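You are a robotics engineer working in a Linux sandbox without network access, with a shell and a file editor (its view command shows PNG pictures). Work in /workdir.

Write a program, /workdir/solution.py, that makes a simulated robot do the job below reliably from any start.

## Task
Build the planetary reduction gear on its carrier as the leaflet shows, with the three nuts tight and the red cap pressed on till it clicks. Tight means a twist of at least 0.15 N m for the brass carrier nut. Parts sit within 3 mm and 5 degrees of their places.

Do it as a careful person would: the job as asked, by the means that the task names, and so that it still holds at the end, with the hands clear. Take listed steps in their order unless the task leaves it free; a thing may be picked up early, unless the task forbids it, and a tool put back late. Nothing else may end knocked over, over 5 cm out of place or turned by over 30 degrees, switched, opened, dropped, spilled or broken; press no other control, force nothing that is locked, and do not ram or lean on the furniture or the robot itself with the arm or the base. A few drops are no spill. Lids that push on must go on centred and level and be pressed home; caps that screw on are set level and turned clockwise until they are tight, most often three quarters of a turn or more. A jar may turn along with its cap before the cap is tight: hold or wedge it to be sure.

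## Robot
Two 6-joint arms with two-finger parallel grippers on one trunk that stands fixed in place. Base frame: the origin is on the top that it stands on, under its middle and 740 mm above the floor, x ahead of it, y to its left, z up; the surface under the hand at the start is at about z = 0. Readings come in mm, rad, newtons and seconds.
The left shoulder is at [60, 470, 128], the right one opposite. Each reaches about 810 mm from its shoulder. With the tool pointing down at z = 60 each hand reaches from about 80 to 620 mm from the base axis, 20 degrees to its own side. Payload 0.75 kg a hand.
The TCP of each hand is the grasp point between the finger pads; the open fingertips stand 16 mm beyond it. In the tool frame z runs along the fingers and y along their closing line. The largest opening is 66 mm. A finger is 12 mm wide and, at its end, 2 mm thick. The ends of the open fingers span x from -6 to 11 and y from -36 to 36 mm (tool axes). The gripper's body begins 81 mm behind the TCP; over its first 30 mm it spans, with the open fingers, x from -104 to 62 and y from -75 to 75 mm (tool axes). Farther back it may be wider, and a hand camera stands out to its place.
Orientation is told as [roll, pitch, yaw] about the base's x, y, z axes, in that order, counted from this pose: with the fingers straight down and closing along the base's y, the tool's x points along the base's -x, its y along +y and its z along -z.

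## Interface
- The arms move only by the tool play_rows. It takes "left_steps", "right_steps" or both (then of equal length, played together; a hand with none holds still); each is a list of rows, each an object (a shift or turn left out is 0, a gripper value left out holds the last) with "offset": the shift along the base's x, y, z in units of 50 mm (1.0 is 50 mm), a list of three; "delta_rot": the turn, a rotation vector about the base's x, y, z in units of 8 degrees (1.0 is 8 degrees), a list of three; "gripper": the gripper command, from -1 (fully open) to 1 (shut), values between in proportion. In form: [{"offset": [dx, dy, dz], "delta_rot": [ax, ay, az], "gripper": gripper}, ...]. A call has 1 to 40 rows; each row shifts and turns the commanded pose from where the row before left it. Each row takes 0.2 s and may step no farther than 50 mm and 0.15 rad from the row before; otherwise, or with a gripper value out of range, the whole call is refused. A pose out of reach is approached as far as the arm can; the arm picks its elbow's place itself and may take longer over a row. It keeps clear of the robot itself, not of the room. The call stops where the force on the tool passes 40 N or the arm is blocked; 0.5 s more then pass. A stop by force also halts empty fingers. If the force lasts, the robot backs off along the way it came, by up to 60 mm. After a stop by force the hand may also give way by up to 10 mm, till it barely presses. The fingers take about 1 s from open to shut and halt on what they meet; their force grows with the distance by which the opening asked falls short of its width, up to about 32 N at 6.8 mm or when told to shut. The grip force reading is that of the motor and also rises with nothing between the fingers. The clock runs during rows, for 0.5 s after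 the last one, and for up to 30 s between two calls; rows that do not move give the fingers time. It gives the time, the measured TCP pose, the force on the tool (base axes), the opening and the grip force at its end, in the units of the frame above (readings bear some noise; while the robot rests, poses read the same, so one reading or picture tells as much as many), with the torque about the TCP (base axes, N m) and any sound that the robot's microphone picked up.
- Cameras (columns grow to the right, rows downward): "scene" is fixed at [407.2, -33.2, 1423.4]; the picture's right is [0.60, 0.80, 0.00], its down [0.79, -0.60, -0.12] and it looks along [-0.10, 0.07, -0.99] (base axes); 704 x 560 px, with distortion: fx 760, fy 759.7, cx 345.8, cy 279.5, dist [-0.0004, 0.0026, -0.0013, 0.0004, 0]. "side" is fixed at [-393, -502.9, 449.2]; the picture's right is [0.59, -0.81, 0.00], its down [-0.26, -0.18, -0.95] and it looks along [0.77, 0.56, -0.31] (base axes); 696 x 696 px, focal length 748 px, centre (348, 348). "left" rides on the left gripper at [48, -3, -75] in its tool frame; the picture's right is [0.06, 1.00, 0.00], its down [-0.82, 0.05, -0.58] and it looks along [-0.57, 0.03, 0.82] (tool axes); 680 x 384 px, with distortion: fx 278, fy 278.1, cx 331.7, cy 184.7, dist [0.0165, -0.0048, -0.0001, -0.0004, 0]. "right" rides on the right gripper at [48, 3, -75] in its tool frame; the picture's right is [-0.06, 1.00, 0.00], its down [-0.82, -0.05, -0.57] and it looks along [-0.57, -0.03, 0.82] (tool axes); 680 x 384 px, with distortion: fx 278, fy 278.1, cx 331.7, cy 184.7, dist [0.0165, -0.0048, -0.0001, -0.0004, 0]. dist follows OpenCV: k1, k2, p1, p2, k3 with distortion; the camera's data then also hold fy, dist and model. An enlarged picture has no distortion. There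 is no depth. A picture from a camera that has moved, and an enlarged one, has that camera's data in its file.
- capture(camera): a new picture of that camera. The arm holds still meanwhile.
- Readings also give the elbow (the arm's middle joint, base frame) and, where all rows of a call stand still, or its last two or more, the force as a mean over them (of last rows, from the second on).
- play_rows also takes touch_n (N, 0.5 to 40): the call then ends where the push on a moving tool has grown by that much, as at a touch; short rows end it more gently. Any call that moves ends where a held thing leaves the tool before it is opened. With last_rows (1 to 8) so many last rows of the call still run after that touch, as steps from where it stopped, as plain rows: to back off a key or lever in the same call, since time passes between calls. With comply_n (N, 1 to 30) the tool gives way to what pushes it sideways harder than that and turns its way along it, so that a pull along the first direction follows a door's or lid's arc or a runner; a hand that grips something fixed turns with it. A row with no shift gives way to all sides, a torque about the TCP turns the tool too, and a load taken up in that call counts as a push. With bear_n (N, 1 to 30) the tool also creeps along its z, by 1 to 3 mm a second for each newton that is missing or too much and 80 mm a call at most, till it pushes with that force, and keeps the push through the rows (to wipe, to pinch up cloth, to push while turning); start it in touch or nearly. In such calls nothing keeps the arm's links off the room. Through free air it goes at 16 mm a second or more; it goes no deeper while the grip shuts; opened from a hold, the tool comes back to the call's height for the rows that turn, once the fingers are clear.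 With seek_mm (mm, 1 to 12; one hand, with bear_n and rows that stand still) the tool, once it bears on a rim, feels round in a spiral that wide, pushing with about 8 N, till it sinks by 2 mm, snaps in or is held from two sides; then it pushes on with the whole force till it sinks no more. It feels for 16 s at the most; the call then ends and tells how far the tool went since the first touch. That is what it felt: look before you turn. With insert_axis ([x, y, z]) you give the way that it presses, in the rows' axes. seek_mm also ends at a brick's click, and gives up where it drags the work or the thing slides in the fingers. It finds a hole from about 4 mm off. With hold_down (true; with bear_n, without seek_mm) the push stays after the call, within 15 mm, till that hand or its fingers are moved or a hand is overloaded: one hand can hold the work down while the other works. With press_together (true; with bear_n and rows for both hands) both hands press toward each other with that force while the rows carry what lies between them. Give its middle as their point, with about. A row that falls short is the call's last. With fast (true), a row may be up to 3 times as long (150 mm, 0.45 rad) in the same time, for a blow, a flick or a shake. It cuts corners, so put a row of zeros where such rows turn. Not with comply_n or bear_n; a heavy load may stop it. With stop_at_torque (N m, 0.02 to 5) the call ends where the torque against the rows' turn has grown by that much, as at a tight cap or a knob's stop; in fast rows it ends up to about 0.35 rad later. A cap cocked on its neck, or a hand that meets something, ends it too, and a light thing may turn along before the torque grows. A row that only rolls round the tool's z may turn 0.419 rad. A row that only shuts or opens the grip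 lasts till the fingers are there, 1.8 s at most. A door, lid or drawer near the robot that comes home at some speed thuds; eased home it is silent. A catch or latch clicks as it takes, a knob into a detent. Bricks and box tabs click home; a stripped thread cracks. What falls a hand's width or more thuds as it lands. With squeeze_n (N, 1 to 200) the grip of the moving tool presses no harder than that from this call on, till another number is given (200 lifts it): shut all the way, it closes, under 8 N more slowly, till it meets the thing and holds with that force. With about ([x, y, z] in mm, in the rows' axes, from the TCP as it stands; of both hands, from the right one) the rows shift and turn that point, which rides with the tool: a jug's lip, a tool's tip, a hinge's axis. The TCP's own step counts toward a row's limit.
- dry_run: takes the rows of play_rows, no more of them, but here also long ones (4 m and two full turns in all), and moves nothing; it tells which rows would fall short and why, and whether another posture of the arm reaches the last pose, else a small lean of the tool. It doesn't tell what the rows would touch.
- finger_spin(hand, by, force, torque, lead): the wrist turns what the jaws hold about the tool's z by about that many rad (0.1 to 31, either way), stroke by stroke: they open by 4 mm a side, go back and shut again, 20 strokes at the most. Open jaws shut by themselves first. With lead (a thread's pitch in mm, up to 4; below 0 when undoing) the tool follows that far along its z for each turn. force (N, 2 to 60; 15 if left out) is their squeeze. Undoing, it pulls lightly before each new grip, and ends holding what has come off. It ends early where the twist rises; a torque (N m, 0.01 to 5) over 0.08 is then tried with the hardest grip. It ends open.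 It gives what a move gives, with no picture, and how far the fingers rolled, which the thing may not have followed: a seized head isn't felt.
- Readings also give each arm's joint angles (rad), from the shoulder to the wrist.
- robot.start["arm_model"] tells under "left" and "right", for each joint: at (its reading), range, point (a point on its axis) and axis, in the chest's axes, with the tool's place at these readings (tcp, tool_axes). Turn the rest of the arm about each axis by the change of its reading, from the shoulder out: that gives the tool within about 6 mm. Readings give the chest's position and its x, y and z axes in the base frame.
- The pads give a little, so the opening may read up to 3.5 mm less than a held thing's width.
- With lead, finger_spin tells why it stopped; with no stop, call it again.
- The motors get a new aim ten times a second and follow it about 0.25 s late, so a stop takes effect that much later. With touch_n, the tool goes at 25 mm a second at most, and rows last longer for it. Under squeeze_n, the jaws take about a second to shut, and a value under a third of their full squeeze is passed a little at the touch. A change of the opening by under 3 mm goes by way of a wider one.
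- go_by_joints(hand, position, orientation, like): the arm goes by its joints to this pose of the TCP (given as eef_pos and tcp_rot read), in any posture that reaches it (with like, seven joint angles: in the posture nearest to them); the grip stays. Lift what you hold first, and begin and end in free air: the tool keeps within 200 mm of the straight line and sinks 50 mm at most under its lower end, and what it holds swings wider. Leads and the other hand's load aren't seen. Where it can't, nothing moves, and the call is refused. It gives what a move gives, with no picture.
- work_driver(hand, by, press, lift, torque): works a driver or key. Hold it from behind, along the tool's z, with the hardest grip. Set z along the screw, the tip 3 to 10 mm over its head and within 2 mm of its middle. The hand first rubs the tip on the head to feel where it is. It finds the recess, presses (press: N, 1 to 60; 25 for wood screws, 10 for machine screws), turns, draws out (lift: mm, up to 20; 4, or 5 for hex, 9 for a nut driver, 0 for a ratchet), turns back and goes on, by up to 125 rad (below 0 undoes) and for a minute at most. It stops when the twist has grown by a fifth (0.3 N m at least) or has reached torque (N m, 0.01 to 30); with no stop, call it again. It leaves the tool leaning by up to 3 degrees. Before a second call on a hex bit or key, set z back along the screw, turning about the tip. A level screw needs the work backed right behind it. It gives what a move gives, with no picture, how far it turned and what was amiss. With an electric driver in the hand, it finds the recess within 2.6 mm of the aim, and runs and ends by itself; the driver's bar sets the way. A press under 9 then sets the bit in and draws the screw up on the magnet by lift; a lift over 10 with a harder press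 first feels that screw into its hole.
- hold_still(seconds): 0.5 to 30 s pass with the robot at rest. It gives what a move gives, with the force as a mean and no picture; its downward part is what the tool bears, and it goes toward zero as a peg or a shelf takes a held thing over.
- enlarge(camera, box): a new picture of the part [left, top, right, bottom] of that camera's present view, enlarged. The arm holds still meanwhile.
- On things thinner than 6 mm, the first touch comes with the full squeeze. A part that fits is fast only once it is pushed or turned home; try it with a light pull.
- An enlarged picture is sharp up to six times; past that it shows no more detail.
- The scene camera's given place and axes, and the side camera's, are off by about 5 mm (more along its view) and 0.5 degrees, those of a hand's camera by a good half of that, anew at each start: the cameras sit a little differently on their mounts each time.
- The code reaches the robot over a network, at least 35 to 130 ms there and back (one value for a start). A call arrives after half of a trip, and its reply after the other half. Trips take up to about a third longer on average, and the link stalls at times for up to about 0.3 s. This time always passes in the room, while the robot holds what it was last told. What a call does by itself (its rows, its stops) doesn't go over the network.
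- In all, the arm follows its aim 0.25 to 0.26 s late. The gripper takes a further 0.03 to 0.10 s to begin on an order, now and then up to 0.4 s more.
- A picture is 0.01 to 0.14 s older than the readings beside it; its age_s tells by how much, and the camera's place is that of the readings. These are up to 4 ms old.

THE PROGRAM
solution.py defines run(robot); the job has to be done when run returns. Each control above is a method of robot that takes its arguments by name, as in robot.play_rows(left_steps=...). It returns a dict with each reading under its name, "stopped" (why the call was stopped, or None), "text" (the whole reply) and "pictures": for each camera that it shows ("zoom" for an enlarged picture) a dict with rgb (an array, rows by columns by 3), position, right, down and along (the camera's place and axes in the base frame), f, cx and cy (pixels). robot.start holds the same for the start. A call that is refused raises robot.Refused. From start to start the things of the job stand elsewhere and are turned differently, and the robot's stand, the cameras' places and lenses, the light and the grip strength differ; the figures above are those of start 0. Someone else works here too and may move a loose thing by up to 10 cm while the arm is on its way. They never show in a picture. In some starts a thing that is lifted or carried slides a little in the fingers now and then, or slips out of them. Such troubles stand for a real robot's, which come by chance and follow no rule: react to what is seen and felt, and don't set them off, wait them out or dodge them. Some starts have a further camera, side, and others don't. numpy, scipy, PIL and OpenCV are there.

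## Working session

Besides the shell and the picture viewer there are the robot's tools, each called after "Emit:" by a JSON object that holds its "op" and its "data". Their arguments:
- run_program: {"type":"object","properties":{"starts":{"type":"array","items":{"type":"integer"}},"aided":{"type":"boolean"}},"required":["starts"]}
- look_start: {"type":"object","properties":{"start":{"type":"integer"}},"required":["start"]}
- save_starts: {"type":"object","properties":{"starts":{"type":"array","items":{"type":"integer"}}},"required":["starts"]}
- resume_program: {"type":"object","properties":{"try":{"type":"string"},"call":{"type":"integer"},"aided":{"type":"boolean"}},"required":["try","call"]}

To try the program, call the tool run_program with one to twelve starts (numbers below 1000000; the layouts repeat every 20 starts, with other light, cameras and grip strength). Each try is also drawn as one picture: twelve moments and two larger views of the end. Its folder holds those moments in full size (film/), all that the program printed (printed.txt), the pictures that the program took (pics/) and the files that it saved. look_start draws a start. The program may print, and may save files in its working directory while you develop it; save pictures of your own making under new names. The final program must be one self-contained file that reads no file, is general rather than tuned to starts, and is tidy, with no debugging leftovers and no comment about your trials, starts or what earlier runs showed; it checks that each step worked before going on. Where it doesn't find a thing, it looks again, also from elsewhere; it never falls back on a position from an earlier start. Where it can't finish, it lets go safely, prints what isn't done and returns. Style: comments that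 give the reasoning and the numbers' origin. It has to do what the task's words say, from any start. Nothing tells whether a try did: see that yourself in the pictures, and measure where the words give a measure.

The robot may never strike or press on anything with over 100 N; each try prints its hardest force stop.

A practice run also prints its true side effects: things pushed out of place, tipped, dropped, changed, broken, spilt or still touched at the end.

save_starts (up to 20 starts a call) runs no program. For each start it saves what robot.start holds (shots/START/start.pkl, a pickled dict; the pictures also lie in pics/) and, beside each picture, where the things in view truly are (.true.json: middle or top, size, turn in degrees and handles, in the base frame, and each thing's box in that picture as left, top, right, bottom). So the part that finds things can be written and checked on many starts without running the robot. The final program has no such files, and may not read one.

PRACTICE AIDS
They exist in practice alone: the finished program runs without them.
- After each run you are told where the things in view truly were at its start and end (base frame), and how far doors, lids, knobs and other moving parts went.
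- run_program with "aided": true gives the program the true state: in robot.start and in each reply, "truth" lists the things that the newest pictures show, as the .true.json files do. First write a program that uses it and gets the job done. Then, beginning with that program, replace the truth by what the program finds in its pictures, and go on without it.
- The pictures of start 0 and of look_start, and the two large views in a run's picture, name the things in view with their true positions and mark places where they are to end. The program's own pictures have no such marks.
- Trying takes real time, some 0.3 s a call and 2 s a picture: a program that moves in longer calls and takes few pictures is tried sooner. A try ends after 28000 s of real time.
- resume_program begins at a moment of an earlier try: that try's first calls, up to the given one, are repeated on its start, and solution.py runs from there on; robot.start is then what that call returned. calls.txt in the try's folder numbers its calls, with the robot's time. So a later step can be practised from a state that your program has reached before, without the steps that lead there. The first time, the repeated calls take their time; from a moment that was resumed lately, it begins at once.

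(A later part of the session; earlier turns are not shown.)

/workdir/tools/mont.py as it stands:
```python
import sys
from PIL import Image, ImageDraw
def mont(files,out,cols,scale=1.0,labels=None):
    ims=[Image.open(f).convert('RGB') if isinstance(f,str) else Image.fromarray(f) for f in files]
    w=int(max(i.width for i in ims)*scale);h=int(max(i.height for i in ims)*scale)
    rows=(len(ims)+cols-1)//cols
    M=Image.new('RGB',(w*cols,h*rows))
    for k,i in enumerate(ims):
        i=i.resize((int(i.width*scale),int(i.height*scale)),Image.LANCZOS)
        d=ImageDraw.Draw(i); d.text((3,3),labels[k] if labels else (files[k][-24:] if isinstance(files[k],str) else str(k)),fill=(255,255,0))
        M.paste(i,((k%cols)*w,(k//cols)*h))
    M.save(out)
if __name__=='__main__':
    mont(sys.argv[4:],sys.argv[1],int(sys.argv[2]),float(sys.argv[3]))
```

Emit:
{"op": "run_program", "data": {"starts": [0,1,2,3,5,6]}}

```text
start 0: the program ran to its end; ended at 4 s after 9 calls; force stops 0; side effects: none; picture: runs/003_start0/film.png
truly, at the start (base frame, mm): planet pin middle [500.0, -156.0, 18.0], turned 43.0 degrees; brass planet washer middle [295.0, -5.0, 23.0], turned -90.0 degrees; needle roller cage middle [193.0, 386.0, 20.0], turned 65.0 degrees; planet gear middle [290.0, 464.0, 20.0], turned 129.0 degrees; planet pin middle [184.0, -14.0, 30.0], turned 88.0 degrees; brass planet washer middle [295.0, -63.0, 23.0], turned -90.0 degrees; needle roller cage middle [371.0, 94.0, 20.0], turned 3.0 degrees; planet gear middle [292.0, 381.0, 20.0], turned 65.0 degrees; planet pin middle [376.0, -178.0, 30.0], turned 28.0 degrees; brass planet washer middle [295.0, -121.0, 23.0], turned -90.0 degrees; needle roller cage middle [154.0, 251.0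, 9.0], turned -92.0 degrees; planet gear middle [217.0, 461.0, 20.0], turned 38.0 degrees; copper thrust ring middle [420.0, 85.0, 23.0], turned -90.0 degrees; sun gear middle [420.0, 175.0, 29.0], turned -90.0 degrees; annulus gear middle [397.0, 330.0, 22.0], turned -90.0 degrees; carrier cover middle [403.0, -35.0, 30.0], turned -90.0 degrees
truly, at the end (base frame, mm): planet pin middle [500.0, -156.0, 18.0], turned 43.0 degrees; brass planet washer middle [295.0, -5.0, 23.0], turned -90.0 degrees; needle roller cage middle [193.0, 386.0, 20.0], turned 65.0 degrees; planet gear middle [290.0, 464.0, 20.0], turned 129.0 degrees; planet pin middle [184.0, -14.0, 30.0], turned 88.0 degrees; brass planet washer middle [295.0, -63.0, 23.0], turned -90.0 degrees; needle roller cage middle [371.0, 94.0, 20.0], turned 3.0 degrees; planet gear middle [292.0, 381.0, 20.0], turned 65.0 degrees; planet pin middle [376.0, -178.0, 30.0], turned 28.0 degrees; brass planet washer middle [295.0, -121.0, 23.0], turned -90.0 degrees; needle roller cage middle [154.0, 251.0, 9.0], turned -92.0 degrees; planet gear middle [217.0, 461.0, 20.0], turned 38.0 degrees; copper thrust ring middle [420.0, 85.0, 23.0], turned -90.0 degrees; sun gear middle [420.0, 175.0, 29.0], turned -90.0 degrees; annulus gear middle [397.0, 330.0, 22.0], turned -90.0 degrees; carrier cover middle [403.0, -35.0, 30.0], turned -90.0 degrees
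1.763, 0.204]
left_elbow: [56.8, 471.1, 434.0]
right_eef_pos: [392.9, -414.4, 279.8]
right_tcp_rot: [-0.005, 0.037, 0.005]
right_contact_force: [0.2, 0.6, -2.3]
right_mean force: [0.19, 0.81, -2.62]
right_wrist_torque: [0.01, 0.0, -0.11]
right_grip_width: 66.0
right_grip_force: 0.1
right_joint angles: [0.166, -0.035, 0.0, 1.44, 0.0, 1.775, 0.161]
right_elbow: [108.0, -462.0, 429.9]
chest position: [0.2, -0.1, 128.2]
chest axes: [[1.0, 0.0, 0.0], [0.0, 1.0, 0.0], [0.0, 0.0, 1.0]]
dict_keys(['stopped', 'text', 'clock', 'left_eef_pos', 'left_tcp_rot', 'left_contact_force', 'left_mean force', 'left_wrist_torque', 'left_grip_width', 'left_grip_force', 'left_joint angles', 'left_elbow', 'right_eef_pos', 'right_tcp_rot', 'right_contact_force', 'right_mean force', 'right_wrist_torque', 'right_grip_width', 'right_grip_force', 'right_joint angles', 'right_elbow', 'chest position', 'chest axes', 'pictures']) dict_keys([]) 2.135591983795166
taken
dict_keys(['stopped', 'text', 'taken', 'pictures']) dict_keys(['scene']) 3.2249560356140137
1.82 times; it has an f, cx and cy of its own dict_keys(['stopped', 'text', '1.82 times; it has an f, cx and cy of its own', 'pictures']) 2.22153639793396
1.90 times; it has an f, cx and cy of its own dict_keys(['stopped', 'text', '1.90 times; it has an f, cx and cy of its own', 'pictures']) 2.2942419052124023
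1.95 times; it has an f, cx and cy of its own dict_keys(['stopped', 'text', '1.95 times; it has an f, cx and cy of its own', 'pictures']) 2.332732915878296
1.93 times; it has an f, cx and cy of its own {'position': array([295.6, 407.8, 363.2]), 'right': array([-5.510e-02,  9.984e-01,  8.000e-04]), 'down': array([0.826 , 0.0451, 0.5618]), 'along': array([ 0.561 ,  0.0317, -0.8273]), 'f': 536.5, 'cx': 323.9, 'cy': 239.7, 'age_s': 0.086, 'rgb': (385, 680, 3)} 1.998905897140503
1.01 times; it has an f, cx and cy of its own {'position': array([295.6, 407.8, 363.2]), 'right': array([-5.510e-02,  9.984e-01,  8.000e-04]), 'down': array([0.826 , 0.0451, 0.5618]), 'along': array([ 0.561 ,  0.0317, -0.8273]), 'f': 280.7, 'cx': 331.2, 'cy': 185.1, 'age_s': 0.109, 'rgb': (385, 680, 3)} 3.9979019165039062
{'stopped': None, 'text': 'left hand would fall short: row 1, 2 (row 1: the arm is stretched; short by 59.0 mm and 0.0 rad; no clear posture reaches the last pose from here)', 'left hand would fall short': 'row 1, 2 (row 1: the arm is stretched; short by 59.0 mm and 0.0 rad; no clear posture reaches the last pose from here)', 'pictures': {}}

start 1: the program ran to its end; ended at 4 s after 9 calls; force stops 0; side effects: none; picture: runs/003_start1/film.png
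truly, at the start (base frame, mm): planet pin middle [235.0, 258.0, 30.0], turned 61.0 degrees; brass planet washer middle [345.0, -55.0, 23.0], turned -90.0 degrees; needle roller cage middle [463.0, 189.0, 20.0], turned 92.0 degrees; planet gear middle [281.0, 183.0, 20.0], turned 91.0 degrees; planet pin middle [479.0, -314.0, 6.0], turned 179.0 degrees; brass planet washer middle [345.0, -113.0, 23.0], turned -90.0 degrees; needle roller cage middle [185.0, 264.0, 8.0], turned -35.0 degrees; planet gear middle [260.0, 308.0, 20.0], turned -179.0 degrees; planet pin middle [287.0, -214.0, 30.0], turned -80.0 degrees; brass planet washer middle [345.0, -171.0, 23.0], turned -90.0 degrees; needle roller cage middle [345.0, 218.0, 20.0], turned -146.0 degrees; planet gear middle [199.0, 160.0, 8.0], turned -141.0 degrees; copper thrust ring middle [470.0, 35.0, 23.0], turned -90.0 degrees; sun gear middle [470.0, 125.0, 29.0], turned -90.0 degrees; annulus gear middle [395.0, 393.0, 22.0], turned -121.0 degrees; carrier cover middle [453.0, -85.0, 30.0], turned -90.0 degrees
truly, at the end (base frame, mm): planet pin middle [235.0, 258.0, 30.0], turned 61.0 degrees; brass planet washer middle [345.0, -55.0, 23.0], turned -90.0 degrees; needle roller cage middle [463.0, 189.0, 20.0], turned 92.0 degrees; planet gear middle [281.0, 183.0, 20.0], turned 91.0 degrees; planet pin middle [479.0, -314.0, 6.0], turned 179.0 degrees; brass planet washer middle [345.0, -113.0, 23.0], turned -90.0 degrees; needle roller cage middle [185.0, 264.0, 8.0], turned -35.0 degrees; planet gear middle [260.0, 308.0, 20.0], turned -179.0 degrees; planet pin middle [287.0, -214.0, 30.0], turned -80.0 degrees; brass planet washer middle [345.0, -171.0, 23.0], turned -90.0 degrees; needle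 roller cage middle [345.0, 218.0, 20.0], turned -146.0 degrees; planet gear middle [199.0, 160.0, 8.0], turned -141.0 degrees; copper thrust ring middle [470.0, 35.0, 23.0], turned -90.0 degrees; sun gear middle [470.0, 125.0, 29.0], turned -90.0 degrees; annulus gear middle [395.0, 393.0, 22.0], turned -121.0 degrees; carrier cover middle [453.0, -85.0, 30.0], turned -90.0 degrees
.0, 1.559, 0.003, 1.934, 0.333]
left_elbow: [18.0, 484.9, 431.1]
right_eef_pos: [298.8, -309.9, 317.3]
right_tcp_rot: [-0.01, 0.015, 0.005]
right_contact_force: [3.5, 2.7, 2.2]
right_mean force: [3.63, 3.44, 3.03]
right_wrist_torque: [0.01, -0.09, -0.06]
right_grip_width: 66.0
right_grip_force: 0.0
right_joint angles: [0.59, -0.187, 0.0, 1.475, 0.0, 1.871, 0.585]
right_elbow: [63.0, -467.9, 433.9]
chest position: [-0.0, -0.0, 127.8]
chest axes: [[1.0, 0.0, 0.0], [0.0, 1.0, 0.0], [0.0, 0.0, 1.0]]
dict_keys(['stopped', 'text', 'clock', 'left_eef_pos', 'left_tcp_rot', 'left_contact_force', 'left_mean force', 'left_wrist_torque', 'left_grip_width', 'left_grip_force', 'left_joint angles', 'left_elbow', 'right_eef_pos', 'right_tcp_rot', 'right_contact_force', 'right_mean force', 'right_wrist_torque', 'right_grip_width', 'right_grip_force', 'right_joint angles', 'right_elbow', 'chest position', 'chest axes', 'pictures']) dict_keys([]) 1.5395658016204834
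taken
dict_keys(['stopped', 'text', 'taken', 'pictures']) dict_keys(['scene']) 2.296698570251465
1.88 times; it has an f, cx and cy of its own dict_keys(['stopped', 'text', '1.88 times; it has an f, cx and cy of its own', 'pictures']) 2.0154707431793213
1.79 times; it has an f, cx and cy of its own dict_keys(['stopped', 'text', '1.79 times; it has an f, cx and cy of its own', 'pictures']) 1.8992118835449219
2.07 times; it has an f, cx and cy of its own dict_keys(['stopped', 'text', '2.07 times; it has an f, cx and cy of its own', 'pictures']) 1.8953919410705566
1.93 times; it has an f, cx and cy of its own {'position': array([235.5, 389.7, 410.7]), 'right': array([-0.0573,  0.9983,  0.0022]), 'down': array([0.8228, 0.046 , 0.5665]), 'along': array([ 0.5654,  0.0342, -0.824 ]), 'f': 536.5, 'cx': 323.9, 'cy': 239.7, 'age_s': 0.127, 'rgb': (385, 680, 3)} 1.4432156085968018
1.01 times; it has an f, cx and cy of its own {'position': array([235.5, 389.7, 410.7]), 'right': array([-0.0573,  0.9983,  0.0022]), 'down': array([0.8228, 0.046 , 0.5665]), 'along': array([ 0.5654,  0.0342, -0.8241]), 'f': 280.7, 'cx': 331.2, 'cy': 185.1, 'age_s': 0.12, 'rgb': (385, 680, 3)} 3.06491756439209
{'stopped': None, 'text': 'left hand would fall short: row 1, 2 (row 1: the arm is stretched; short by 65.0 mm and 0.0 rad; no clear posture reaches the last pose from here)', 'left hand would fall short': 'row 1, 2 (row 1: the arm is stretched; short by 65.0 mm and 0.0 rad; no clear posture reaches the last pose from here)', 'pictures': {}}

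start 2: the program ran to its end; ended at 5 s after 9 calls; force stops 0; side effects: none; picture: runs/003_start2/film.png
truly, at the start (base frame, mm): planet pin middle [249.0, -231.0, 30.0], turned 72.0 degrees; brass planet washer middle [345.0, -5.0, 23.0], turned -90.0 degrees; needle roller cage middle [262.0, 334.0, 20.0], turned 21.0 degrees; planet gear middle [184.0, -31.0, 8.0], turned -79.0 degrees; planet pin middle [199.0, -166.0, 18.0], turned 106.0 degrees; brass planet washer middle [345.0, -63.0, 23.0], turned -90.0 degrees; needle roller cage middle [424.0, 158.0, 20.0], turned 62.0 degrees; planet gear middle [202.0, 461.0, 8.0], turned 94.0 degrees; planet pin middle [206.0, -90.0, 6.0], turned 70.0 degrees; brass planet washer middle [345.0, -121.0, 23.0], turned -90.0 degrees; needle roller cage middle [478.0, 141.0, 20.0], turned 110.0 degrees; planet gear middle [277.0, 509.0, 16.0], turned -150.0 degrees; copper thrust ring middle [470.0, 85.0, 23.0], turned -90.0 degrees; sun gear middle [213.0, 277.0, 25.0], turned -113.0 degrees; annulus gear middle [447.0, 330.0, 22.0], turned -90.0 degrees; carrier cover middle [453.0, -35.0, 30.0], turned -90.0 degrees
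truly, at the end (base frame, mm): planet pin middle [249.0, -231.0, 30.0], turned 72.0 degrees; brass planet washer middle [345.0, -5.0, 23.0], turned -90.0 degrees; needle roller cage middle [262.0, 334.0, 20.0], turned 21.0 degrees; planet gear middle [184.0, -31.0, 8.0], turned -79.0 degrees; planet pin middle [199.0, -166.0, 18.0], turned 106.0 degrees; brass planet washer middle [345.0, -63.0, 23.0], turned -90.0 degrees; needle roller cage middle [424.0, 158.0, 20.0], turned 62.0 degrees; planet gear middle [202.0, 461.0, 8.0], turned 94.0 degrees; planet pin middle [206.0, -90.0, 6.0], turned 70.0 degrees; brass planet washer middle [345.0, -121.0, 23.0], turned -90.0 degrees; needle roller cage middle [478.0, 141.0, 20.0], turned 110.0 degrees; planet gear middle [277.0, 509.0, 16.0], turned -150.0 degrees; copper thrust ring middle [470.0, 85.0, 23.0], turned -90.0 degrees; sun gear middle [213.0, 277.0, 25.0], turned -113.0 degrees; annulus gear middle [447.0, 330.0, 22.0], turned -90.0 degrees; carrier cover middle [453.0, -35.0, 30.0], turned -90.0 degrees
.0, 1.602, 0.005, 1.841, 0.478]
left_elbow: [35.0, 483.0, 433.1]
right_eef_pos: [332.1, -372.8, 285.1]
right_tcp_rot: [-0.009, 0.026, 0.005]
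right_contact_force: [1.6, 1.7, 1.4]
right_mean force: [2.6, 1.27, 0.5]
right_wrist_torque: [0.07, -0.02, -0.05]
right_grip_width: 65.9
right_grip_force: 0.0
right_joint angles: [0.342, -0.199, 0.0, 1.6, 0.002, 1.77, 0.337]
right_elbow: [58.9, -470.0, 433.8]
chest position: [-0.1, -0.2, 128.2]
chest axes: [[1.0, 0.0, 0.0], [0.0, 1.0, 0.0], [0.0, 0.0, 1.0]]
dict_keys(['stopped', 'text', 'clock', 'left_eef_pos', 'left_tcp_rot', 'left_contact_force', 'left_mean force', 'left_wrist_torque', 'left_grip_width', 'left_grip_force', 'left_joint angles', 'left_elbow', 'right_eef_pos', 'right_tcp_rot', 'right_contact_force', 'right_mean force', 'right_wrist_torque', 'right_grip_width', 'right_grip_force', 'right_joint angles', 'right_elbow', 'chest position', 'chest axes', 'pictures']) dict_keys([]) 2.0849831104278564
taken
dict_keys(['stopped', 'text', 'taken', 'pictures']) dict_keys(['scene']) 2.636173963546753
2.16 times; it has an f, cx and cy of its own dict_keys(['stopped', 'text', '2.16 times; it has an f, cx and cy of its own', 'pictures']) 2.6322553157806396
1.97 times; it has an f, cx and cy of its own dict_keys(['stopped', 'text', '1.97 times; it has an f, cx and cy of its own', 'pictures']) 2.5421135425567627
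2.03 times; it has an f, cx and cy of its own dict_keys(['stopped', 'text', '2.03 times; it has an f, cx and cy of its own', 'pictures']) 2.0127904415130615
1.93 times; it has an f, cx and cy of its own {'position': array([243.2, 346.8, 385.2]), 'right': array([-0.0536,  0.9985,  0.0046]), 'down': array([0.8254, 0.0417, 0.5631]), 'along': array([ 0.5621,  0.034 , -0.8264]), 'f': 536.5, 'cx': 323.9, 'cy': 239.7, 'age_s': 0.11, 'rgb': (385, 680, 3)} 1.955232858657837
1.01 times; it has an f, cx and cy of its own {'position': array([243.2, 346.8, 385.2]), 'right': array([-0.0536,  0.9985,  0.0046]), 'down': array([0.8254, 0.0417, 0.5631]), 'along': array([ 0.562 ,  0.034 , -0.8264]), 'f': 280.7, 'cx': 331.2, 'cy': 185.1, 'age_s': 0.106, 'rgb': (385, 680, 3)} 4.06503701210022
{'stopped': None, 'text': 'left hand would fall short: row 1, 2 (row 1: the arm is stretched; short by 112.0 mm and 0.0 rad; no clear posture reaches the last pose from here)', 'left hand would fall short': 'row 1, 2 (row 1: the arm is stretched; short by 112.0 mm and 0.0 rad; no clear posture reaches the last pose from here)', 'pictures': {}}

start 3: the program ran to its end; ended at 4 s after 9 calls; force stops 0; side effects: none; picture: runs/003_start3/film.png
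truly, at the start (base frame, mm): planet pin middle [459.0, -216.0, 30.0], turned 15.0 degrees; brass planet washer middle [345.0, -5.0, 23.0], turned -90.0 degrees; needle roller cage middle [280.0, 413.0, 20.0], turned 119.0 degrees; planet gear middle [250.0, 508.0, 17.0], turned -10.0 degrees; planet pin middle [325.0, -191.0, 30.0], turned -110.0 degrees; brass planet washer middle [345.0, -63.0, 23.0], turned -90.0 degrees; needle roller cage middle [368.0, 227.0, 20.0], turned 119.0 degrees; planet gear middle [220.0, 377.0, 18.0], turned 15.0 degrees; planet pin middle [564.0, -109.0, 18.0], turned 143.0 degrees; brass planet washer middle [345.0, -121.0, 23.0], turned -90.0 degrees; needle roller cage middle [403.0, 59.0, 20.0], turned -176.0 degrees; planet gear middle [213.0, 289.0, 15.0], turned -95.0 degrees; copper thrust ring middle [470.0, 85.0, 23.0], turned -90.0 degrees; sun gear middle [455.0, 171.0, 29.0], turned 29.0 degrees; annulus gear middle [447.0, 330.0, 22.0], turned -90.0 degrees; carrier cover middle [453.0, -35.0, 30.0], turned -90.0 degrees
truly, at the end (base frame, mm): planet pin middle [459.0, -216.0, 30.0], turned 15.0 degrees; brass planet washer middle [345.0, -5.0, 23.0], turned -90.0 degrees; needle roller cage middle [280.0, 413.0, 20.0], turned 119.0 degrees; planet gear middle [250.0, 508.0, 17.0], turned -10.0 degrees; planet pin middle [325.0, -191.0, 30.0], turned -110.0 degrees; brass planet washer middle [345.0, -63.0, 23.0], turned -90.0 degrees; needle roller cage middle [368.0, 227.0, 20.0], turned 119.0 degrees; planet gear middle [220.0, 377.0, 18.0], turned 15.0 degrees; planet pin middle [564.0, -109.0, 18.0], turned 143.0 degrees; brass planet washer middle [345.0, -121.0, 23.0], turned -90.0 degrees; needle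 roller cage middle [403.0, 59.0, 20.0], turned -176.0 degrees; planet gear middle [213.0, 289.0, 15.0], turned -95.0 degrees; copper thrust ring middle [470.0, 85.0, 23.0], turned -90.0 degrees; sun gear middle [455.0, 171.0, 29.0], turned 29.0 degrees; annulus gear middle [447.0, 330.0, 22.0], turned -90.0 degrees; carrier cover middle [453.0, -35.0, 30.0], turned -90.0 degrees
, 1.625, 0.002, 1.878, 0.347]
left_elbow: [16.0, 486.1, 430.1]
right_eef_pos: [287.5, -325.8, 318.9]
right_tcp_rot: [-0.009, 0.016, 0.005]
right_contact_force: [3.6, 3.4, 2.2]
right_mean force: [3.53, 2.97, 2.95]
right_wrist_torque: [-0.01, -0.1, -0.09]
right_grip_width: 65.9
right_grip_force: 0.0
right_joint angles: [0.564, -0.244, 0.0, 1.527, 0.002, 1.876, 0.559]
right_elbow: [48.0, -478.0, 434.0]
chest position: [-0.1, 0.1, 128.0]
chest axes: [[1.0, 0.0, 0.0], [0.0, 1.0, 0.0], [0.0, 0.0, 1.0]]
dict_keys(['stopped', 'text', 'clock', 'left_eef_pos', 'left_tcp_rot', 'left_contact_force', 'left_mean force', 'left_wrist_torque', 'left_grip_width', 'left_grip_force', 'left_joint angles', 'left_elbow', 'right_eef_pos', 'right_tcp_rot', 'right_contact_force', 'right_mean force', 'right_wrist_torque', 'right_grip_width', 'right_grip_force', 'right_joint angles', 'right_elbow', 'chest position', 'chest axes', 'pictures']) dict_keys([]) 2.062932014465332
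taken
dict_keys(['stopped', 'text', 'taken', 'pictures']) dict_keys(['scene']) 2.235929250717163
1.91 times; it has an f, cx and cy of its own dict_keys(['stopped', 'text', '1.91 times; it has an f, cx and cy of its own', 'pictures']) 1.989046335220337
1.88 times; it has an f, cx and cy of its own dict_keys(['stopped', 'text', '1.88 times; it has an f, cx and cy of its own', 'pictures']) 2.278869867324829
1.84 times; it has an f, cx and cy of its own dict_keys(['stopped', 'text', '1.84 times; it has an f, cx and cy of its own', 'pictures']) 2.4163811206817627
1.93 times; it has an f, cx and cy of its own {'position': array([236. , 385.1, 394. ]), 'right': array([-0.0538,  0.9985,  0.0033]), 'down': array([0.8231, 0.0425, 0.5663]), 'along': array([ 0.5654,  0.0331, -0.8241]), 'f': 536.5, 'cx': 323.9, 'cy': 239.7, 'age_s': 0.038, 'rgb': (385, 680, 3)} 1.6996965408325195
1.01 times; it has an f, cx and cy of its own {'position': array([236. , 385.1, 394. ]), 'right': array([-0.0538,  0.9985,  0.0033]), 'down': array([0.8231, 0.0425, 0.5663]), 'along': array([ 0.5653,  0.0331, -0.8242]), 'f': 280.7, 'cx': 331.2, 'cy': 185.1, 'age_s': 0.028, 'rgb': (385, 680, 3)} 4.068800687789917
{'stopped': None, 'text': 'left hand would fall short: row 1, 2 (row 1: the arm is stretched; short by 68.0 mm and 0.0 rad; no clear posture reaches the last pose from here)', 'left hand would fall short': 'row 1, 2 (row 1: the arm is stretched; short by 68.0 mm and 0.0 rad; no clear posture reaches the last pose from here)', 'pictures': {}}

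start 5: the program ran to its end; ended at 5 s after 9 calls; force stops 0; side effects: none; picture: runs/003_start5/film.png
truly, at the start (base frame, mm): planet pin middle [259.0, 21.0, 30.0], turned -143.0 degrees; brass planet washer middle [295.0, -5.0, 23.0], turned -90.0 degrees; needle roller cage middle [215.0, 482.0, 20.0], turned -1.0 degrees; planet gear middle [143.0, 202.0, 8.0], turned -145.0 degrees; planet pin middle [168.0, 48.0, 18.0], turned 60.0 degrees; brass planet washer middle [295.0, -63.0, 23.0], turned -90.0 degrees; needle roller cage middle [192.0, 447.0, 20.0], turned 7.0 degrees; planet gear middle [271.0, 369.0, 20.0], turned -155.0 degrees; planet pin middle [164.0, -197.0, 18.0], turned -113.0 degrees; brass planet washer middle [295.0, -121.0, 23.0], turned -90.0 degrees; needle roller cage middle [235.0, 284.0, 20.0], turned 134.0 degrees; planet gear middle [420.0, 171.0, 20.0], turned 16.0 degrees; copper thrust ring middle [420.0, 85.0, 23.0], turned -90.0 degrees; sun gear middle [324.0, 445.0, 29.0], turned 151.0 degrees; annulus gear middle [397.0, 330.0, 22.0], turned -90.0 degrees; carrier cover middle [403.0, -35.0, 30.0], turned -90.0 degrees
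truly, at the end (base frame, mm): planet pin middle [259.0, 21.0, 30.0], turned -143.0 degrees; brass planet washer middle [295.0, -5.0, 23.0], turned -90.0 degrees; needle roller cage middle [215.0, 482.0, 20.0], turned -1.0 degrees; planet gear middle [143.0, 202.0, 8.0], turned -145.0 degrees; planet pin middle [168.0, 48.0, 18.0], turned 60.0 degrees; brass planet washer middle [295.0, -63.0, 23.0], turned -90.0 degrees; needle roller cage middle [192.0, 447.0, 20.0], turned 7.0 degrees; planet gear middle [271.0, 369.0, 20.0], turned -155.0 degrees; planet pin middle [164.0, -197.0, 18.0], turned -113.0 degrees; brass planet washer middle [295.0, -121.0, 23.0], turned -90.0 degrees; needle roller cage middle [235.0, 284.0, 20.0], turned 134.0 degrees; planet gear middle [420.0, 171.0, 20.0], turned 16.0 degrees; copper thrust ring middle [420.0, 85.0, 23.0], turned -90.0 degrees; sun gear middle [324.0, 445.0, 29.0], turned 151.0 degrees; annulus gear middle [397.0, 330.0, 22.0], turned -90.0 degrees; carrier cover middle [403.0, -35.0, 30.0], turned -90.0 degrees
2, 0.0, 1.611, 0.002, 1.772, 0.161]
left_elbow: [52.1, 471.0, 433.9]
right_eef_pos: [306.3, -294.2, 284.5]
right_tcp_rot: [-0.012, 0.018, 0.004]
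right_contact_force: [3.2, 3.7, 2.3]
right_mean force: [3.67, 3.44, 2.34]
right_wrist_torque: [0.05, 0.01, -0.06]
right_grip_width: 66.0
right_grip_force: 0.1
right_joint angles: [0.62, -0.159, 0.0, 1.562, 0.0, 1.761, 0.614]
right_elbow: [69.1, -464.1, 434.0]
chest position: [0.0, 0.1, 128.0]
chest axes: [[1.0, 0.0, 0.0], [0.0, 1.0, 0.0], [0.0, 0.0, 1.0]]
dict_keys(['stopped', 'text', 'clock', 'left_eef_pos', 'left_tcp_rot', 'left_contact_force', 'left_mean force', 'left_wrist_torque', 'left_grip_width', 'left_grip_force', 'left_joint angles', 'left_elbow', 'right_eef_pos', 'right_tcp_rot', 'right_contact_force', 'right_mean force', 'right_wrist_torque', 'right_grip_width', 'right_grip_force', 'right_joint angles', 'right_elbow', 'chest position', 'chest axes', 'pictures']) dict_keys([]) 2.089463949203491
taken
dict_keys(['stopped', 'text', 'taken', 'pictures']) dict_keys(['scene']) 2.6255991458892822
2.57 times; it has an f, cx and cy of its own dict_keys(['stopped', 'text', '2.57 times; it has an f, cx and cy of its own', 'pictures']) 2.309993267059326
2.43 times; it has an f, cx and cy of its own dict_keys(['stopped', 'text', '2.43 times; it has an f, cx and cy of its own', 'pictures']) 2.5421142578125
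2.48 times; it has an f, cx and cy of its own dict_keys(['stopped', 'text', '2.48 times; it has an f, cx and cy of its own', 'pictures']) 2.415987491607666
1.93 times; it has an f, cx and cy of its own {'position': array([292.5, 420.6, 365.1]), 'right': array([-0.0579,  0.9983,  0.0029]), 'down': array([0.8277, 0.0464, 0.5593]), 'along': array([ 0.5582,  0.0348, -0.8289]), 'f': 536.5, 'cx': 323.9, 'cy': 239.7, 'age_s': 0.104, 'rgb': (385, 680, 3)} 1.5113961696624756
1.01 times; it has an f, cx and cy of its own {'position': array([292.5, 420.6, 365.1]), 'right': array([-0.0579,  0.9983,  0.0029]), 'down': array([0.8277, 0.0464, 0.5593]), 'along': array([ 0.5582,  0.0348, -0.829 ]), 'f': 280.7, 'cx': 331.2, 'cy': 185.1, 'age_s': 0.084, 'rgb': (385, 680, 3)} 3.5747368335723877
{'stopped': None, 'text': 'left hand would fall short: row 1, 2 (row 1: the arm is stretched; short by 40.0 mm and 0.0 rad; no clear posture reaches the last pose from here)', 'left hand would fall short': 'row 1, 2 (row 1: the arm is stretched; short by 40.0 mm and 0.0 rad; no clear posture reaches the last pose from here)', 'pictures': {}}

start 6: the program ran to its end; ended at 5 s after 9 calls; force stops 0; side effects: none; picture: runs/003_start6/film.png
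truly, at the start (base frame, mm): planet pin middle [204.0, -230.0, 6.0], turned 88.0 degrees; brass planet washer middle [345.0, -55.0, 23.0], turned -90.0 degrees; needle roller cage middle [510.0, 155.0, 20.0], turned -117.0 degrees; planet gear middle [230.0, 450.0, 17.0], turned 12.0 degrees; planet pin middle [182.0, -102.0, 18.0], turned -156.0 degrees; brass planet washer middle [345.0, -113.0, 23.0], turned -90.0 degrees; needle roller cage middle [364.0, 412.0, 20.0], turned -2.0 degrees; planet gear middle [327.0, 332.0, 20.0], turned 135.0 degrees; planet pin middle [195.0, 114.0, 18.0], turned -37.0 degrees; brass planet washer middle [345.0, -171.0, 23.0], turned -90.0 degrees; needle roller cage middle [205.0, 289.0, 8.0], turned -147.0 degrees; planet gear middle [456.0, 386.0, 20.0], turned -66.0 degrees; copper thrust ring middle [470.0, 35.0, 23.0], turned -90.0 degrees; sun gear middle [255.0, 221.0, 29.0], turned 154.0 degrees; annulus gear middle [447.0, 280.0, 22.0], turned -90.0 degrees; carrier cover middle [453.0, -85.0, 30.0], turned -90.0 degrees
truly, at the end (base frame, mm): planet pin middle [204.0, -230.0, 6.0], turned 88.0 degrees; brass planet washer middle [345.0, -55.0, 23.0], turned -90.0 degrees; needle roller cage middle [510.0, 155.0, 20.0], turned -117.0 degrees; planet gear middle [230.0, 450.0, 17.0], turned 12.0 degrees; planet pin middle [182.0, -102.0, 18.0], turned -156.0 degrees; brass planet washer middle [345.0, -113.0, 23.0], turned -90.0 degrees; needle roller cage middle [364.0, 412.0, 20.0], turned -2.0 degrees; planet gear middle [327.0, 332.0, 20.0], turned 135.0 degrees; planet pin middle [195.0, 114.0, 18.0], turned -37.0 degrees; brass planet washer middle [345.0, -171.0, 23.0], turned -90.0 degrees; needle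 roller cage middle [205.0, 289.0, 8.0], turned -147.0 degrees; planet gear middle [456.0, 386.0, 20.0], turned -66.0 degrees; copper thrust ring middle [470.0, 35.0, 23.0], turned -90.0 degrees; sun gear middle [255.0, 221.0, 29.0], turned 154.0 degrees; annulus gear middle [447.0, 280.0, 22.0], turned -90.0 degrees; carrier cover middle [453.0, -85.0, 30.0], turned -90.0 degrees
, 0.0, 1.623, 0.0, 1.761, 0.159]
left_elbow: [50.1, 472.1, 433.8]
right_eef_pos: [295.3, -314.5, 318.9]
right_tcp_rot: [-0.007, 0.014, 0.005]
right_contact_force: [3.3, 3.3, 2.6]
right_mean force: [3.52, 3.24, 3.0]
right_wrist_torque: [-0.01, -0.06, -0.07]
right_grip_width: 66.0
right_grip_force: 0.1
right_joint angles: [0.581, -0.204, 0.0, 1.487, 0.003, 1.874, 0.578]
right_elbow: [58.0, -471.0, 433.8]
chest position: [0.0, -0.0, 128.0]
chest axes: [[1.0, 0.0, 0.0], [0.0, 1.0, 0.0], [0.0, 0.0, 1.0]]
dict_keys(['stopped', 'text', 'clock', 'left_eef_pos', 'left_tcp_rot', 'left_contact_force', 'left_mean force', 'left_wrist_torque', 'left_grip_width', 'left_grip_force', 'left_joint angles', 'left_elbow', 'right_eef_pos', 'right_tcp_rot', 'right_contact_force', 'right_mean force', 'right_wrist_torque', 'right_grip_width', 'right_grip_force', 'right_joint angles', 'right_elbow', 'chest position', 'chest axes', 'pictures']) dict_keys([]) 2.051028251647949
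taken
dict_keys(['stopped', 'text', 'taken', 'pictures']) dict_keys(['scene']) 2.2270667552948
2.12 times; it has an f, cx and cy of its own dict_keys(['stopped', 'text', '2.12 times; it has an f, cx and cy of its own', 'pictures']) 2.214340925216675
2.17 times; it has an f, cx and cy of its own dict_keys(['stopped', 'text', '2.17 times; it has an f, cx and cy of its own', 'pictures']) 2.2104203701019287
2.22 times; it has an f, cx and cy of its own dict_keys(['stopped', 'text', '2.22 times; it has an f, cx and cy of its own', 'pictures']) 1.794524908065796
1.93 times; it has an f, cx and cy of its own {'position': array([291.6, 421.2, 362.8]), 'right': array([-0.0525,  0.9986,  0.0036]), 'down': array([0.8245, 0.0414, 0.5644]), 'along': array([ 0.5635,  0.0327, -0.8255]), 'f': 536.5, 'cx': 323.9, 'cy': 239.7, 'age_s': 0.041, 'rgb': (385, 680, 3)} 1.750406265258789
1.01 times; it has an f, cx and cy of its own {'position': array([291.6, 421.2, 362.8]), 'right': array([-0.0526,  0.9986,  0.0036]), 'down': array([0.8245, 0.0414, 0.5644]), 'along': array([ 0.5635,  0.0327, -0.8255]), 'f': 280.7, 'cx': 331.2, 'cy': 185.1, 'age_s': 0.028, 'rgb': (385, 680, 3)} 3.455214023590088
{'stopped': None, 'text': 'left hand would fall short: row 1, 2 (row 1: the arm is stretched; short by 38.0 mm and 0.0 rad; no clear posture reaches the last pose from here)', 'left hand would fall short': 'row 1, 2 (row 1: the arm is stretched; short by 38.0 mm and 0.0 rad; no clear posture reaches the last pose from here)', 'pictures': {}}
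```

```bash
cd /workdir; ls runs; cat runs/*_start0/printed.txt
```

```text
002_start4
003_start0
003_start1
003_start2
003_start3
003_start5
003_start6
clock: 2.2
left_eef_pos: [343.1, 409.5, 286.8]
left_tcp_rot: [0.0, 0.014, -0.002]
left_contact_force: [4.6, -1.1, 2.6]
left_wrist_torque: [-0.06, -0.11, 0.06]
left_grip_width: 66.0
left_grip_force: 0.0
left_joint angles: [0.208, -0.206, 0.0, 1.6, 0.003, 1.761, 0.206]
left_elbow: [56.8, 471.1, 434.0]
right_eef_pos: [392.9, -414.3, 279.3]
right_tcp_rot: [-0.005, 0.039, 0.004]
right_contact_force: [0.8, 0.8, -2.6]
right_wrist_torque: [0.03, -0.03, -0.07]
right_grip_width: 66.0
right_grip_force: 0.1
right_joint angles: [0.166, -0.035, 0.0, 1.442, 0.0, 1.773, 0.161]
right_elbow: [108.0, -462.0, 429.9]
left joints allow a turn about the tool's z of: [3.142, -2.793]
right joints allow a turn about the tool's z of: [2.793, -3.142]
chest position: [0.2, -0.1, 128.2]
chest axes: [[1.0, 0.0, 0.0], [0.0, 1.0, 0.0], [0.0, 0.0, 1.0]]
dict_keys(['stopped', 'text', 'clock', 'left_eef_pos', 'left_tcp_rot', 'left_contact_force', 'left_wrist_torque', 'left_grip_width', 'left_grip_force', 'left_joint angles', 'left_elbow', 'right_eef_pos', 'right_tcp_rot', 'right_contact_force', 'right_wrist_torque', 'right_grip_width', 'right_grip_force', 'right_joint angles', 'right_elbow', "left joints allow a turn about the tool's z of", "right joints allow a turn about the tool's z of", 'chest position', 'chest axes', 'pictures']) dict_keys([]) 2.8674991130828857
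clock: 3.8
left_eef_pos: [342.6, 409.7, 286.7]
left_tcp_rot: [0.0, 0.016, -0.004]
left_contact_force: [4.7, -2.3, 2.4]
left_mean force: [4.74, -1.7, 2.4]
left_wrist_torque: [0.02, -0.04, 0.07]
left_grip_width: 66.0
left_grip_force: 0.1
left_joint angles: [0.208, -0.208, 0.0, 1.602, 0.003, 1.763, 0.204]
left_elbow: [56.8, 471.1, 434.0]
right_eef_pos: [392.9, -414.4, 279.8]
right_tcp_rot: [-0.005, 0.037, 0.005]
right_contact_force: [0.2, 0.6, -2.3]
right_mean force: [0.19, 0.81, -2.62]
right_wrist_torque: [0.01, 0.0, -0.11]
right_grip_width: 66.0
right_grip_force: 0.1
right_joint angles: [0.166, -0.035, 0.0, 1.44, 0.0, 1.775, 0.161]
right_elbow: [108.0, -462.0, 429.9]
chest position: [0.2, -0.1, 128.2]
chest axes: [[1.0, 0.0, 0.0], [0.0, 1.0, 0.0], [0.0, 0.0, 1.0]]
dict_keys(['stopped', 'text', 'clock', 'left_eef_pos', 'left_tcp_rot', 'left_contact_force', 'left_mean force', 'left_wrist_torque', 'left_grip_width', 'left_grip_force', 'left_joint angles', 'left_elbow', 'right_eef_pos', 'right_tcp_rot', 'right_contact_force', 'right_mean force', 'right_wrist_torque', 'right_grip_width', 'right_grip_force', 'right_joint angles', 'right_elbow', 'chest position', 'chest axes', 'pictures']) dict_keys([]) 2.135591983795166
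taken
dict_keys(['stopped', 'text', 'taken', 'pictures']) dict_keys(['scene']) 3.2249560356140137
1.82 times; it has an f, cx and cy of its own dict_keys(['stopped', 'text', '1.82 times; it has an f, cx and cy of its own', 'pictures']) 2.22153639793396
1.90 times; it has an f, cx and cy of its own dict_keys(['stopped', 'text', '1.90 times; it has an f, cx and cy of its own', 'pictures']) 2.2942419052124023
1.95 times; it has an f, cx and cy of its own dict_keys(['stopped', 'text', '1.95 times; it has an f, cx and cy of its own', 'pictures']) 2.332732915878296
1.93 times; it has an f, cx and cy of its own {'position': array([295.6, 407.8, 363.2]), 'right': array([-5.510e-02,  9.984e-01,  8.000e-04]), 'down': array([0.826 , 0.0451, 0.5618]), 'along': array([ 0.561 ,  0.0317, -0.8273]), 'f': 536.5, 'cx': 323.9, 'cy': 239.7, 'age_s': 0.086, 'rgb': (385, 680, 3)} 1.998905897140503
1.01 times; it has an f, cx and cy of its own {'position': array([295.6, 407.8, 363.2]), 'right': array([-5.510e-02,  9.984e-01,  8.000e-04]), 'down': array([0.826 , 0.0451, 0.5618]), 'along': array([ 0.561 ,  0.0317, -0.8273]), 'f': 280.7, 'cx': 331.2, 'cy': 185.1, 'age_s': 0.109, 'rgb': (385, 680, 3)} 3.9979019165039062
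{'stopped': None, 'text': 'left hand would fall short: row 1, 2 (row 1: the arm is stretched; short by 59.0 mm and 0.0 rad; no clear posture reaches the last pose from here)', 'left hand would fall short': 'row 1, 2 (row 1: the arm is stretched; short by 59.0 mm and 0.0 rad; no clear posture reaches the last pose from here)', 'pictures': {}}
```

```bash
cd /workdir; ls -l --time-style=full-iso runs/003_start*/{printed.txt,solution.py,film.png} runs/003_start0/pics | awk '{print $7,$9}'; ps aux | head -20
```

```text
00:00:00.000000000 runs/003_start0/film.png
20:04:56.621223510 runs/003_start0/printed.txt
20:04:36.213873478 runs/003_start0/solution.py
00:00:00.000000000 runs/003_start1/film.png
20:05:46.017225594 runs/003_start1/printed.txt
20:05:29.196339464 runs/003_start1/solution.py
00:00:00.000000000 runs/003_start2/film.png
20:05:07.097223952 runs/003_start2/printed.txt
20:04:46.247261395 runs/003_start2/solution.py
00:00:00.000000000 runs/003_start3/film.png
20:05:04.877223858 runs/003_start3/printed.txt
20:04:45.422898155 runs/003_start3/solution.py
00:00:00.000000000 runs/003_start5/film.png
20:05:03.877891615 runs/003_start5/printed.txt
20:04:43.755150842 runs/003_start5/solution.py
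00:00:00.000000000 runs/003_start6/film.png
20:05:50.479210447 runs/003_start6/printed.txt
20:05:32.102278863 runs/003_start6/solution.py
 
 
 
00:00:00.000000000 000_left.json
00:00:00.000000000 000_left.png
00:00:00.000000000 000_right.json
00:00:00.000000000 000_right.png
00:00:00.000000000 000_scene.json
00:00:00.000000000 000_scene.png
00:00:00.000000000 000_side.json
00:00:00.000000000 000_side.png
00:00:00.000000000 003_scene.json
00:00:00.000000000 003_scene.png
00:00:00.000000000 004_zoom.json
00:00:00.000000000 004_zoom.png
00:00:00.000000000 005_zoom.json
00:00:00.000000000 005_zoom.png
00:00:00.000000000 006_zoom.json
00:00:00.000000000 006_zoom.png
00:00:00.000000000 007_zoom.json
00:00:00.000000000 007_zoom.png
00:00:00.000000000 008_zoom.json
00:00:00.000000000 008_zoom.png
USER       PID %CPU %MEM    VSZ   RSS TTY      STAT START   TIME COMMAND
root         1  0.4  0.3  64768 12636 ?        S<Ll 19:54   0:03 /process_api --firecracker-init --addr 0.0.0.0:2024 --max-ws-buffer-size 32768 --block-local-connections --log-vsock-port 5002 --control-vsock-port 5001 --listen-vsock-port 2024 --tcp-readiness-only --auth-required
root         2  0.0  0.0      0     0 ?        S    19:54   0:00 [kthreadd]
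root         3  0.0  0.0      0     0 ?        S    19:54   0:00 [pool_workqueue_release]
root         4  0.0  0.0      0     0 ?        I<   19:54   0:00 [kworker/R-rcu_gp]
root         5  0.0  0.0      0     0 ?        I<   19:54   0:00 [kworker/R-sync_wq]
root         6  0.0  0.0      0     0 ?        I<   19:54   0:00 [kworker/R-kvfree_rcu_reclaim]
root         7  0.0  0.0      0     0 ?        I<   19:54   0:00 [kworker/R-slub_flushwq]
root         8  0.0  0.0      0     0 ?        I<   19:54   0:00 [kworker/R-netns]
root        10  0.0  0.0      0     0 ?        I<   19:54   0:00 [kworker/0:0H-kblockd]
root        11  0.0  0.0      0     0 ?        I    19:54   0:00 [kworker/0:1-virtio_vsock]
root        13  0.0  0.0      0     0 ?        I<   19:54   0:00 [kworker/R-mm_percpu_wq]
root        14  0.0  0.0      0     0 ?        S    19:54   0:00 [ksoftirqd/0]
root        15  0.0  0.0      0     0 ?        I    19:54   0:00 [rcu_preempt]
root        16  0.0  0.0      0     0 ?        S    19:54   0:00 [rcu_exp_par_gp_kthread_worker/0]
root        17  0.0  0.0      0     0 ?        S    19:54   0:00 [rcu_exp_gp_kthread_worker]
root        18  0.0  0.0      0     0 ?        S    19:54   0:00 [migration/0]
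root        19  0.0  0.0      0     0 ?        I<   19:54   0:00 [kworker/R-vmap_drain]
root        20  0.0  0.0      0     0 ?        I<   19:54   0:00 [kworker/R-vmap_drain_helpers]
root        21  0.0  0.0      0     0 ?        S    19:54   0:00 [cpuhp/0]
```

```bash
cd /workdir; python3 tools/mont.py view/m1.png 3 0.9 runs/003_start{0,1,2}/pics/00{4,5,6}_zoom.png
```

```text
(no output)
```

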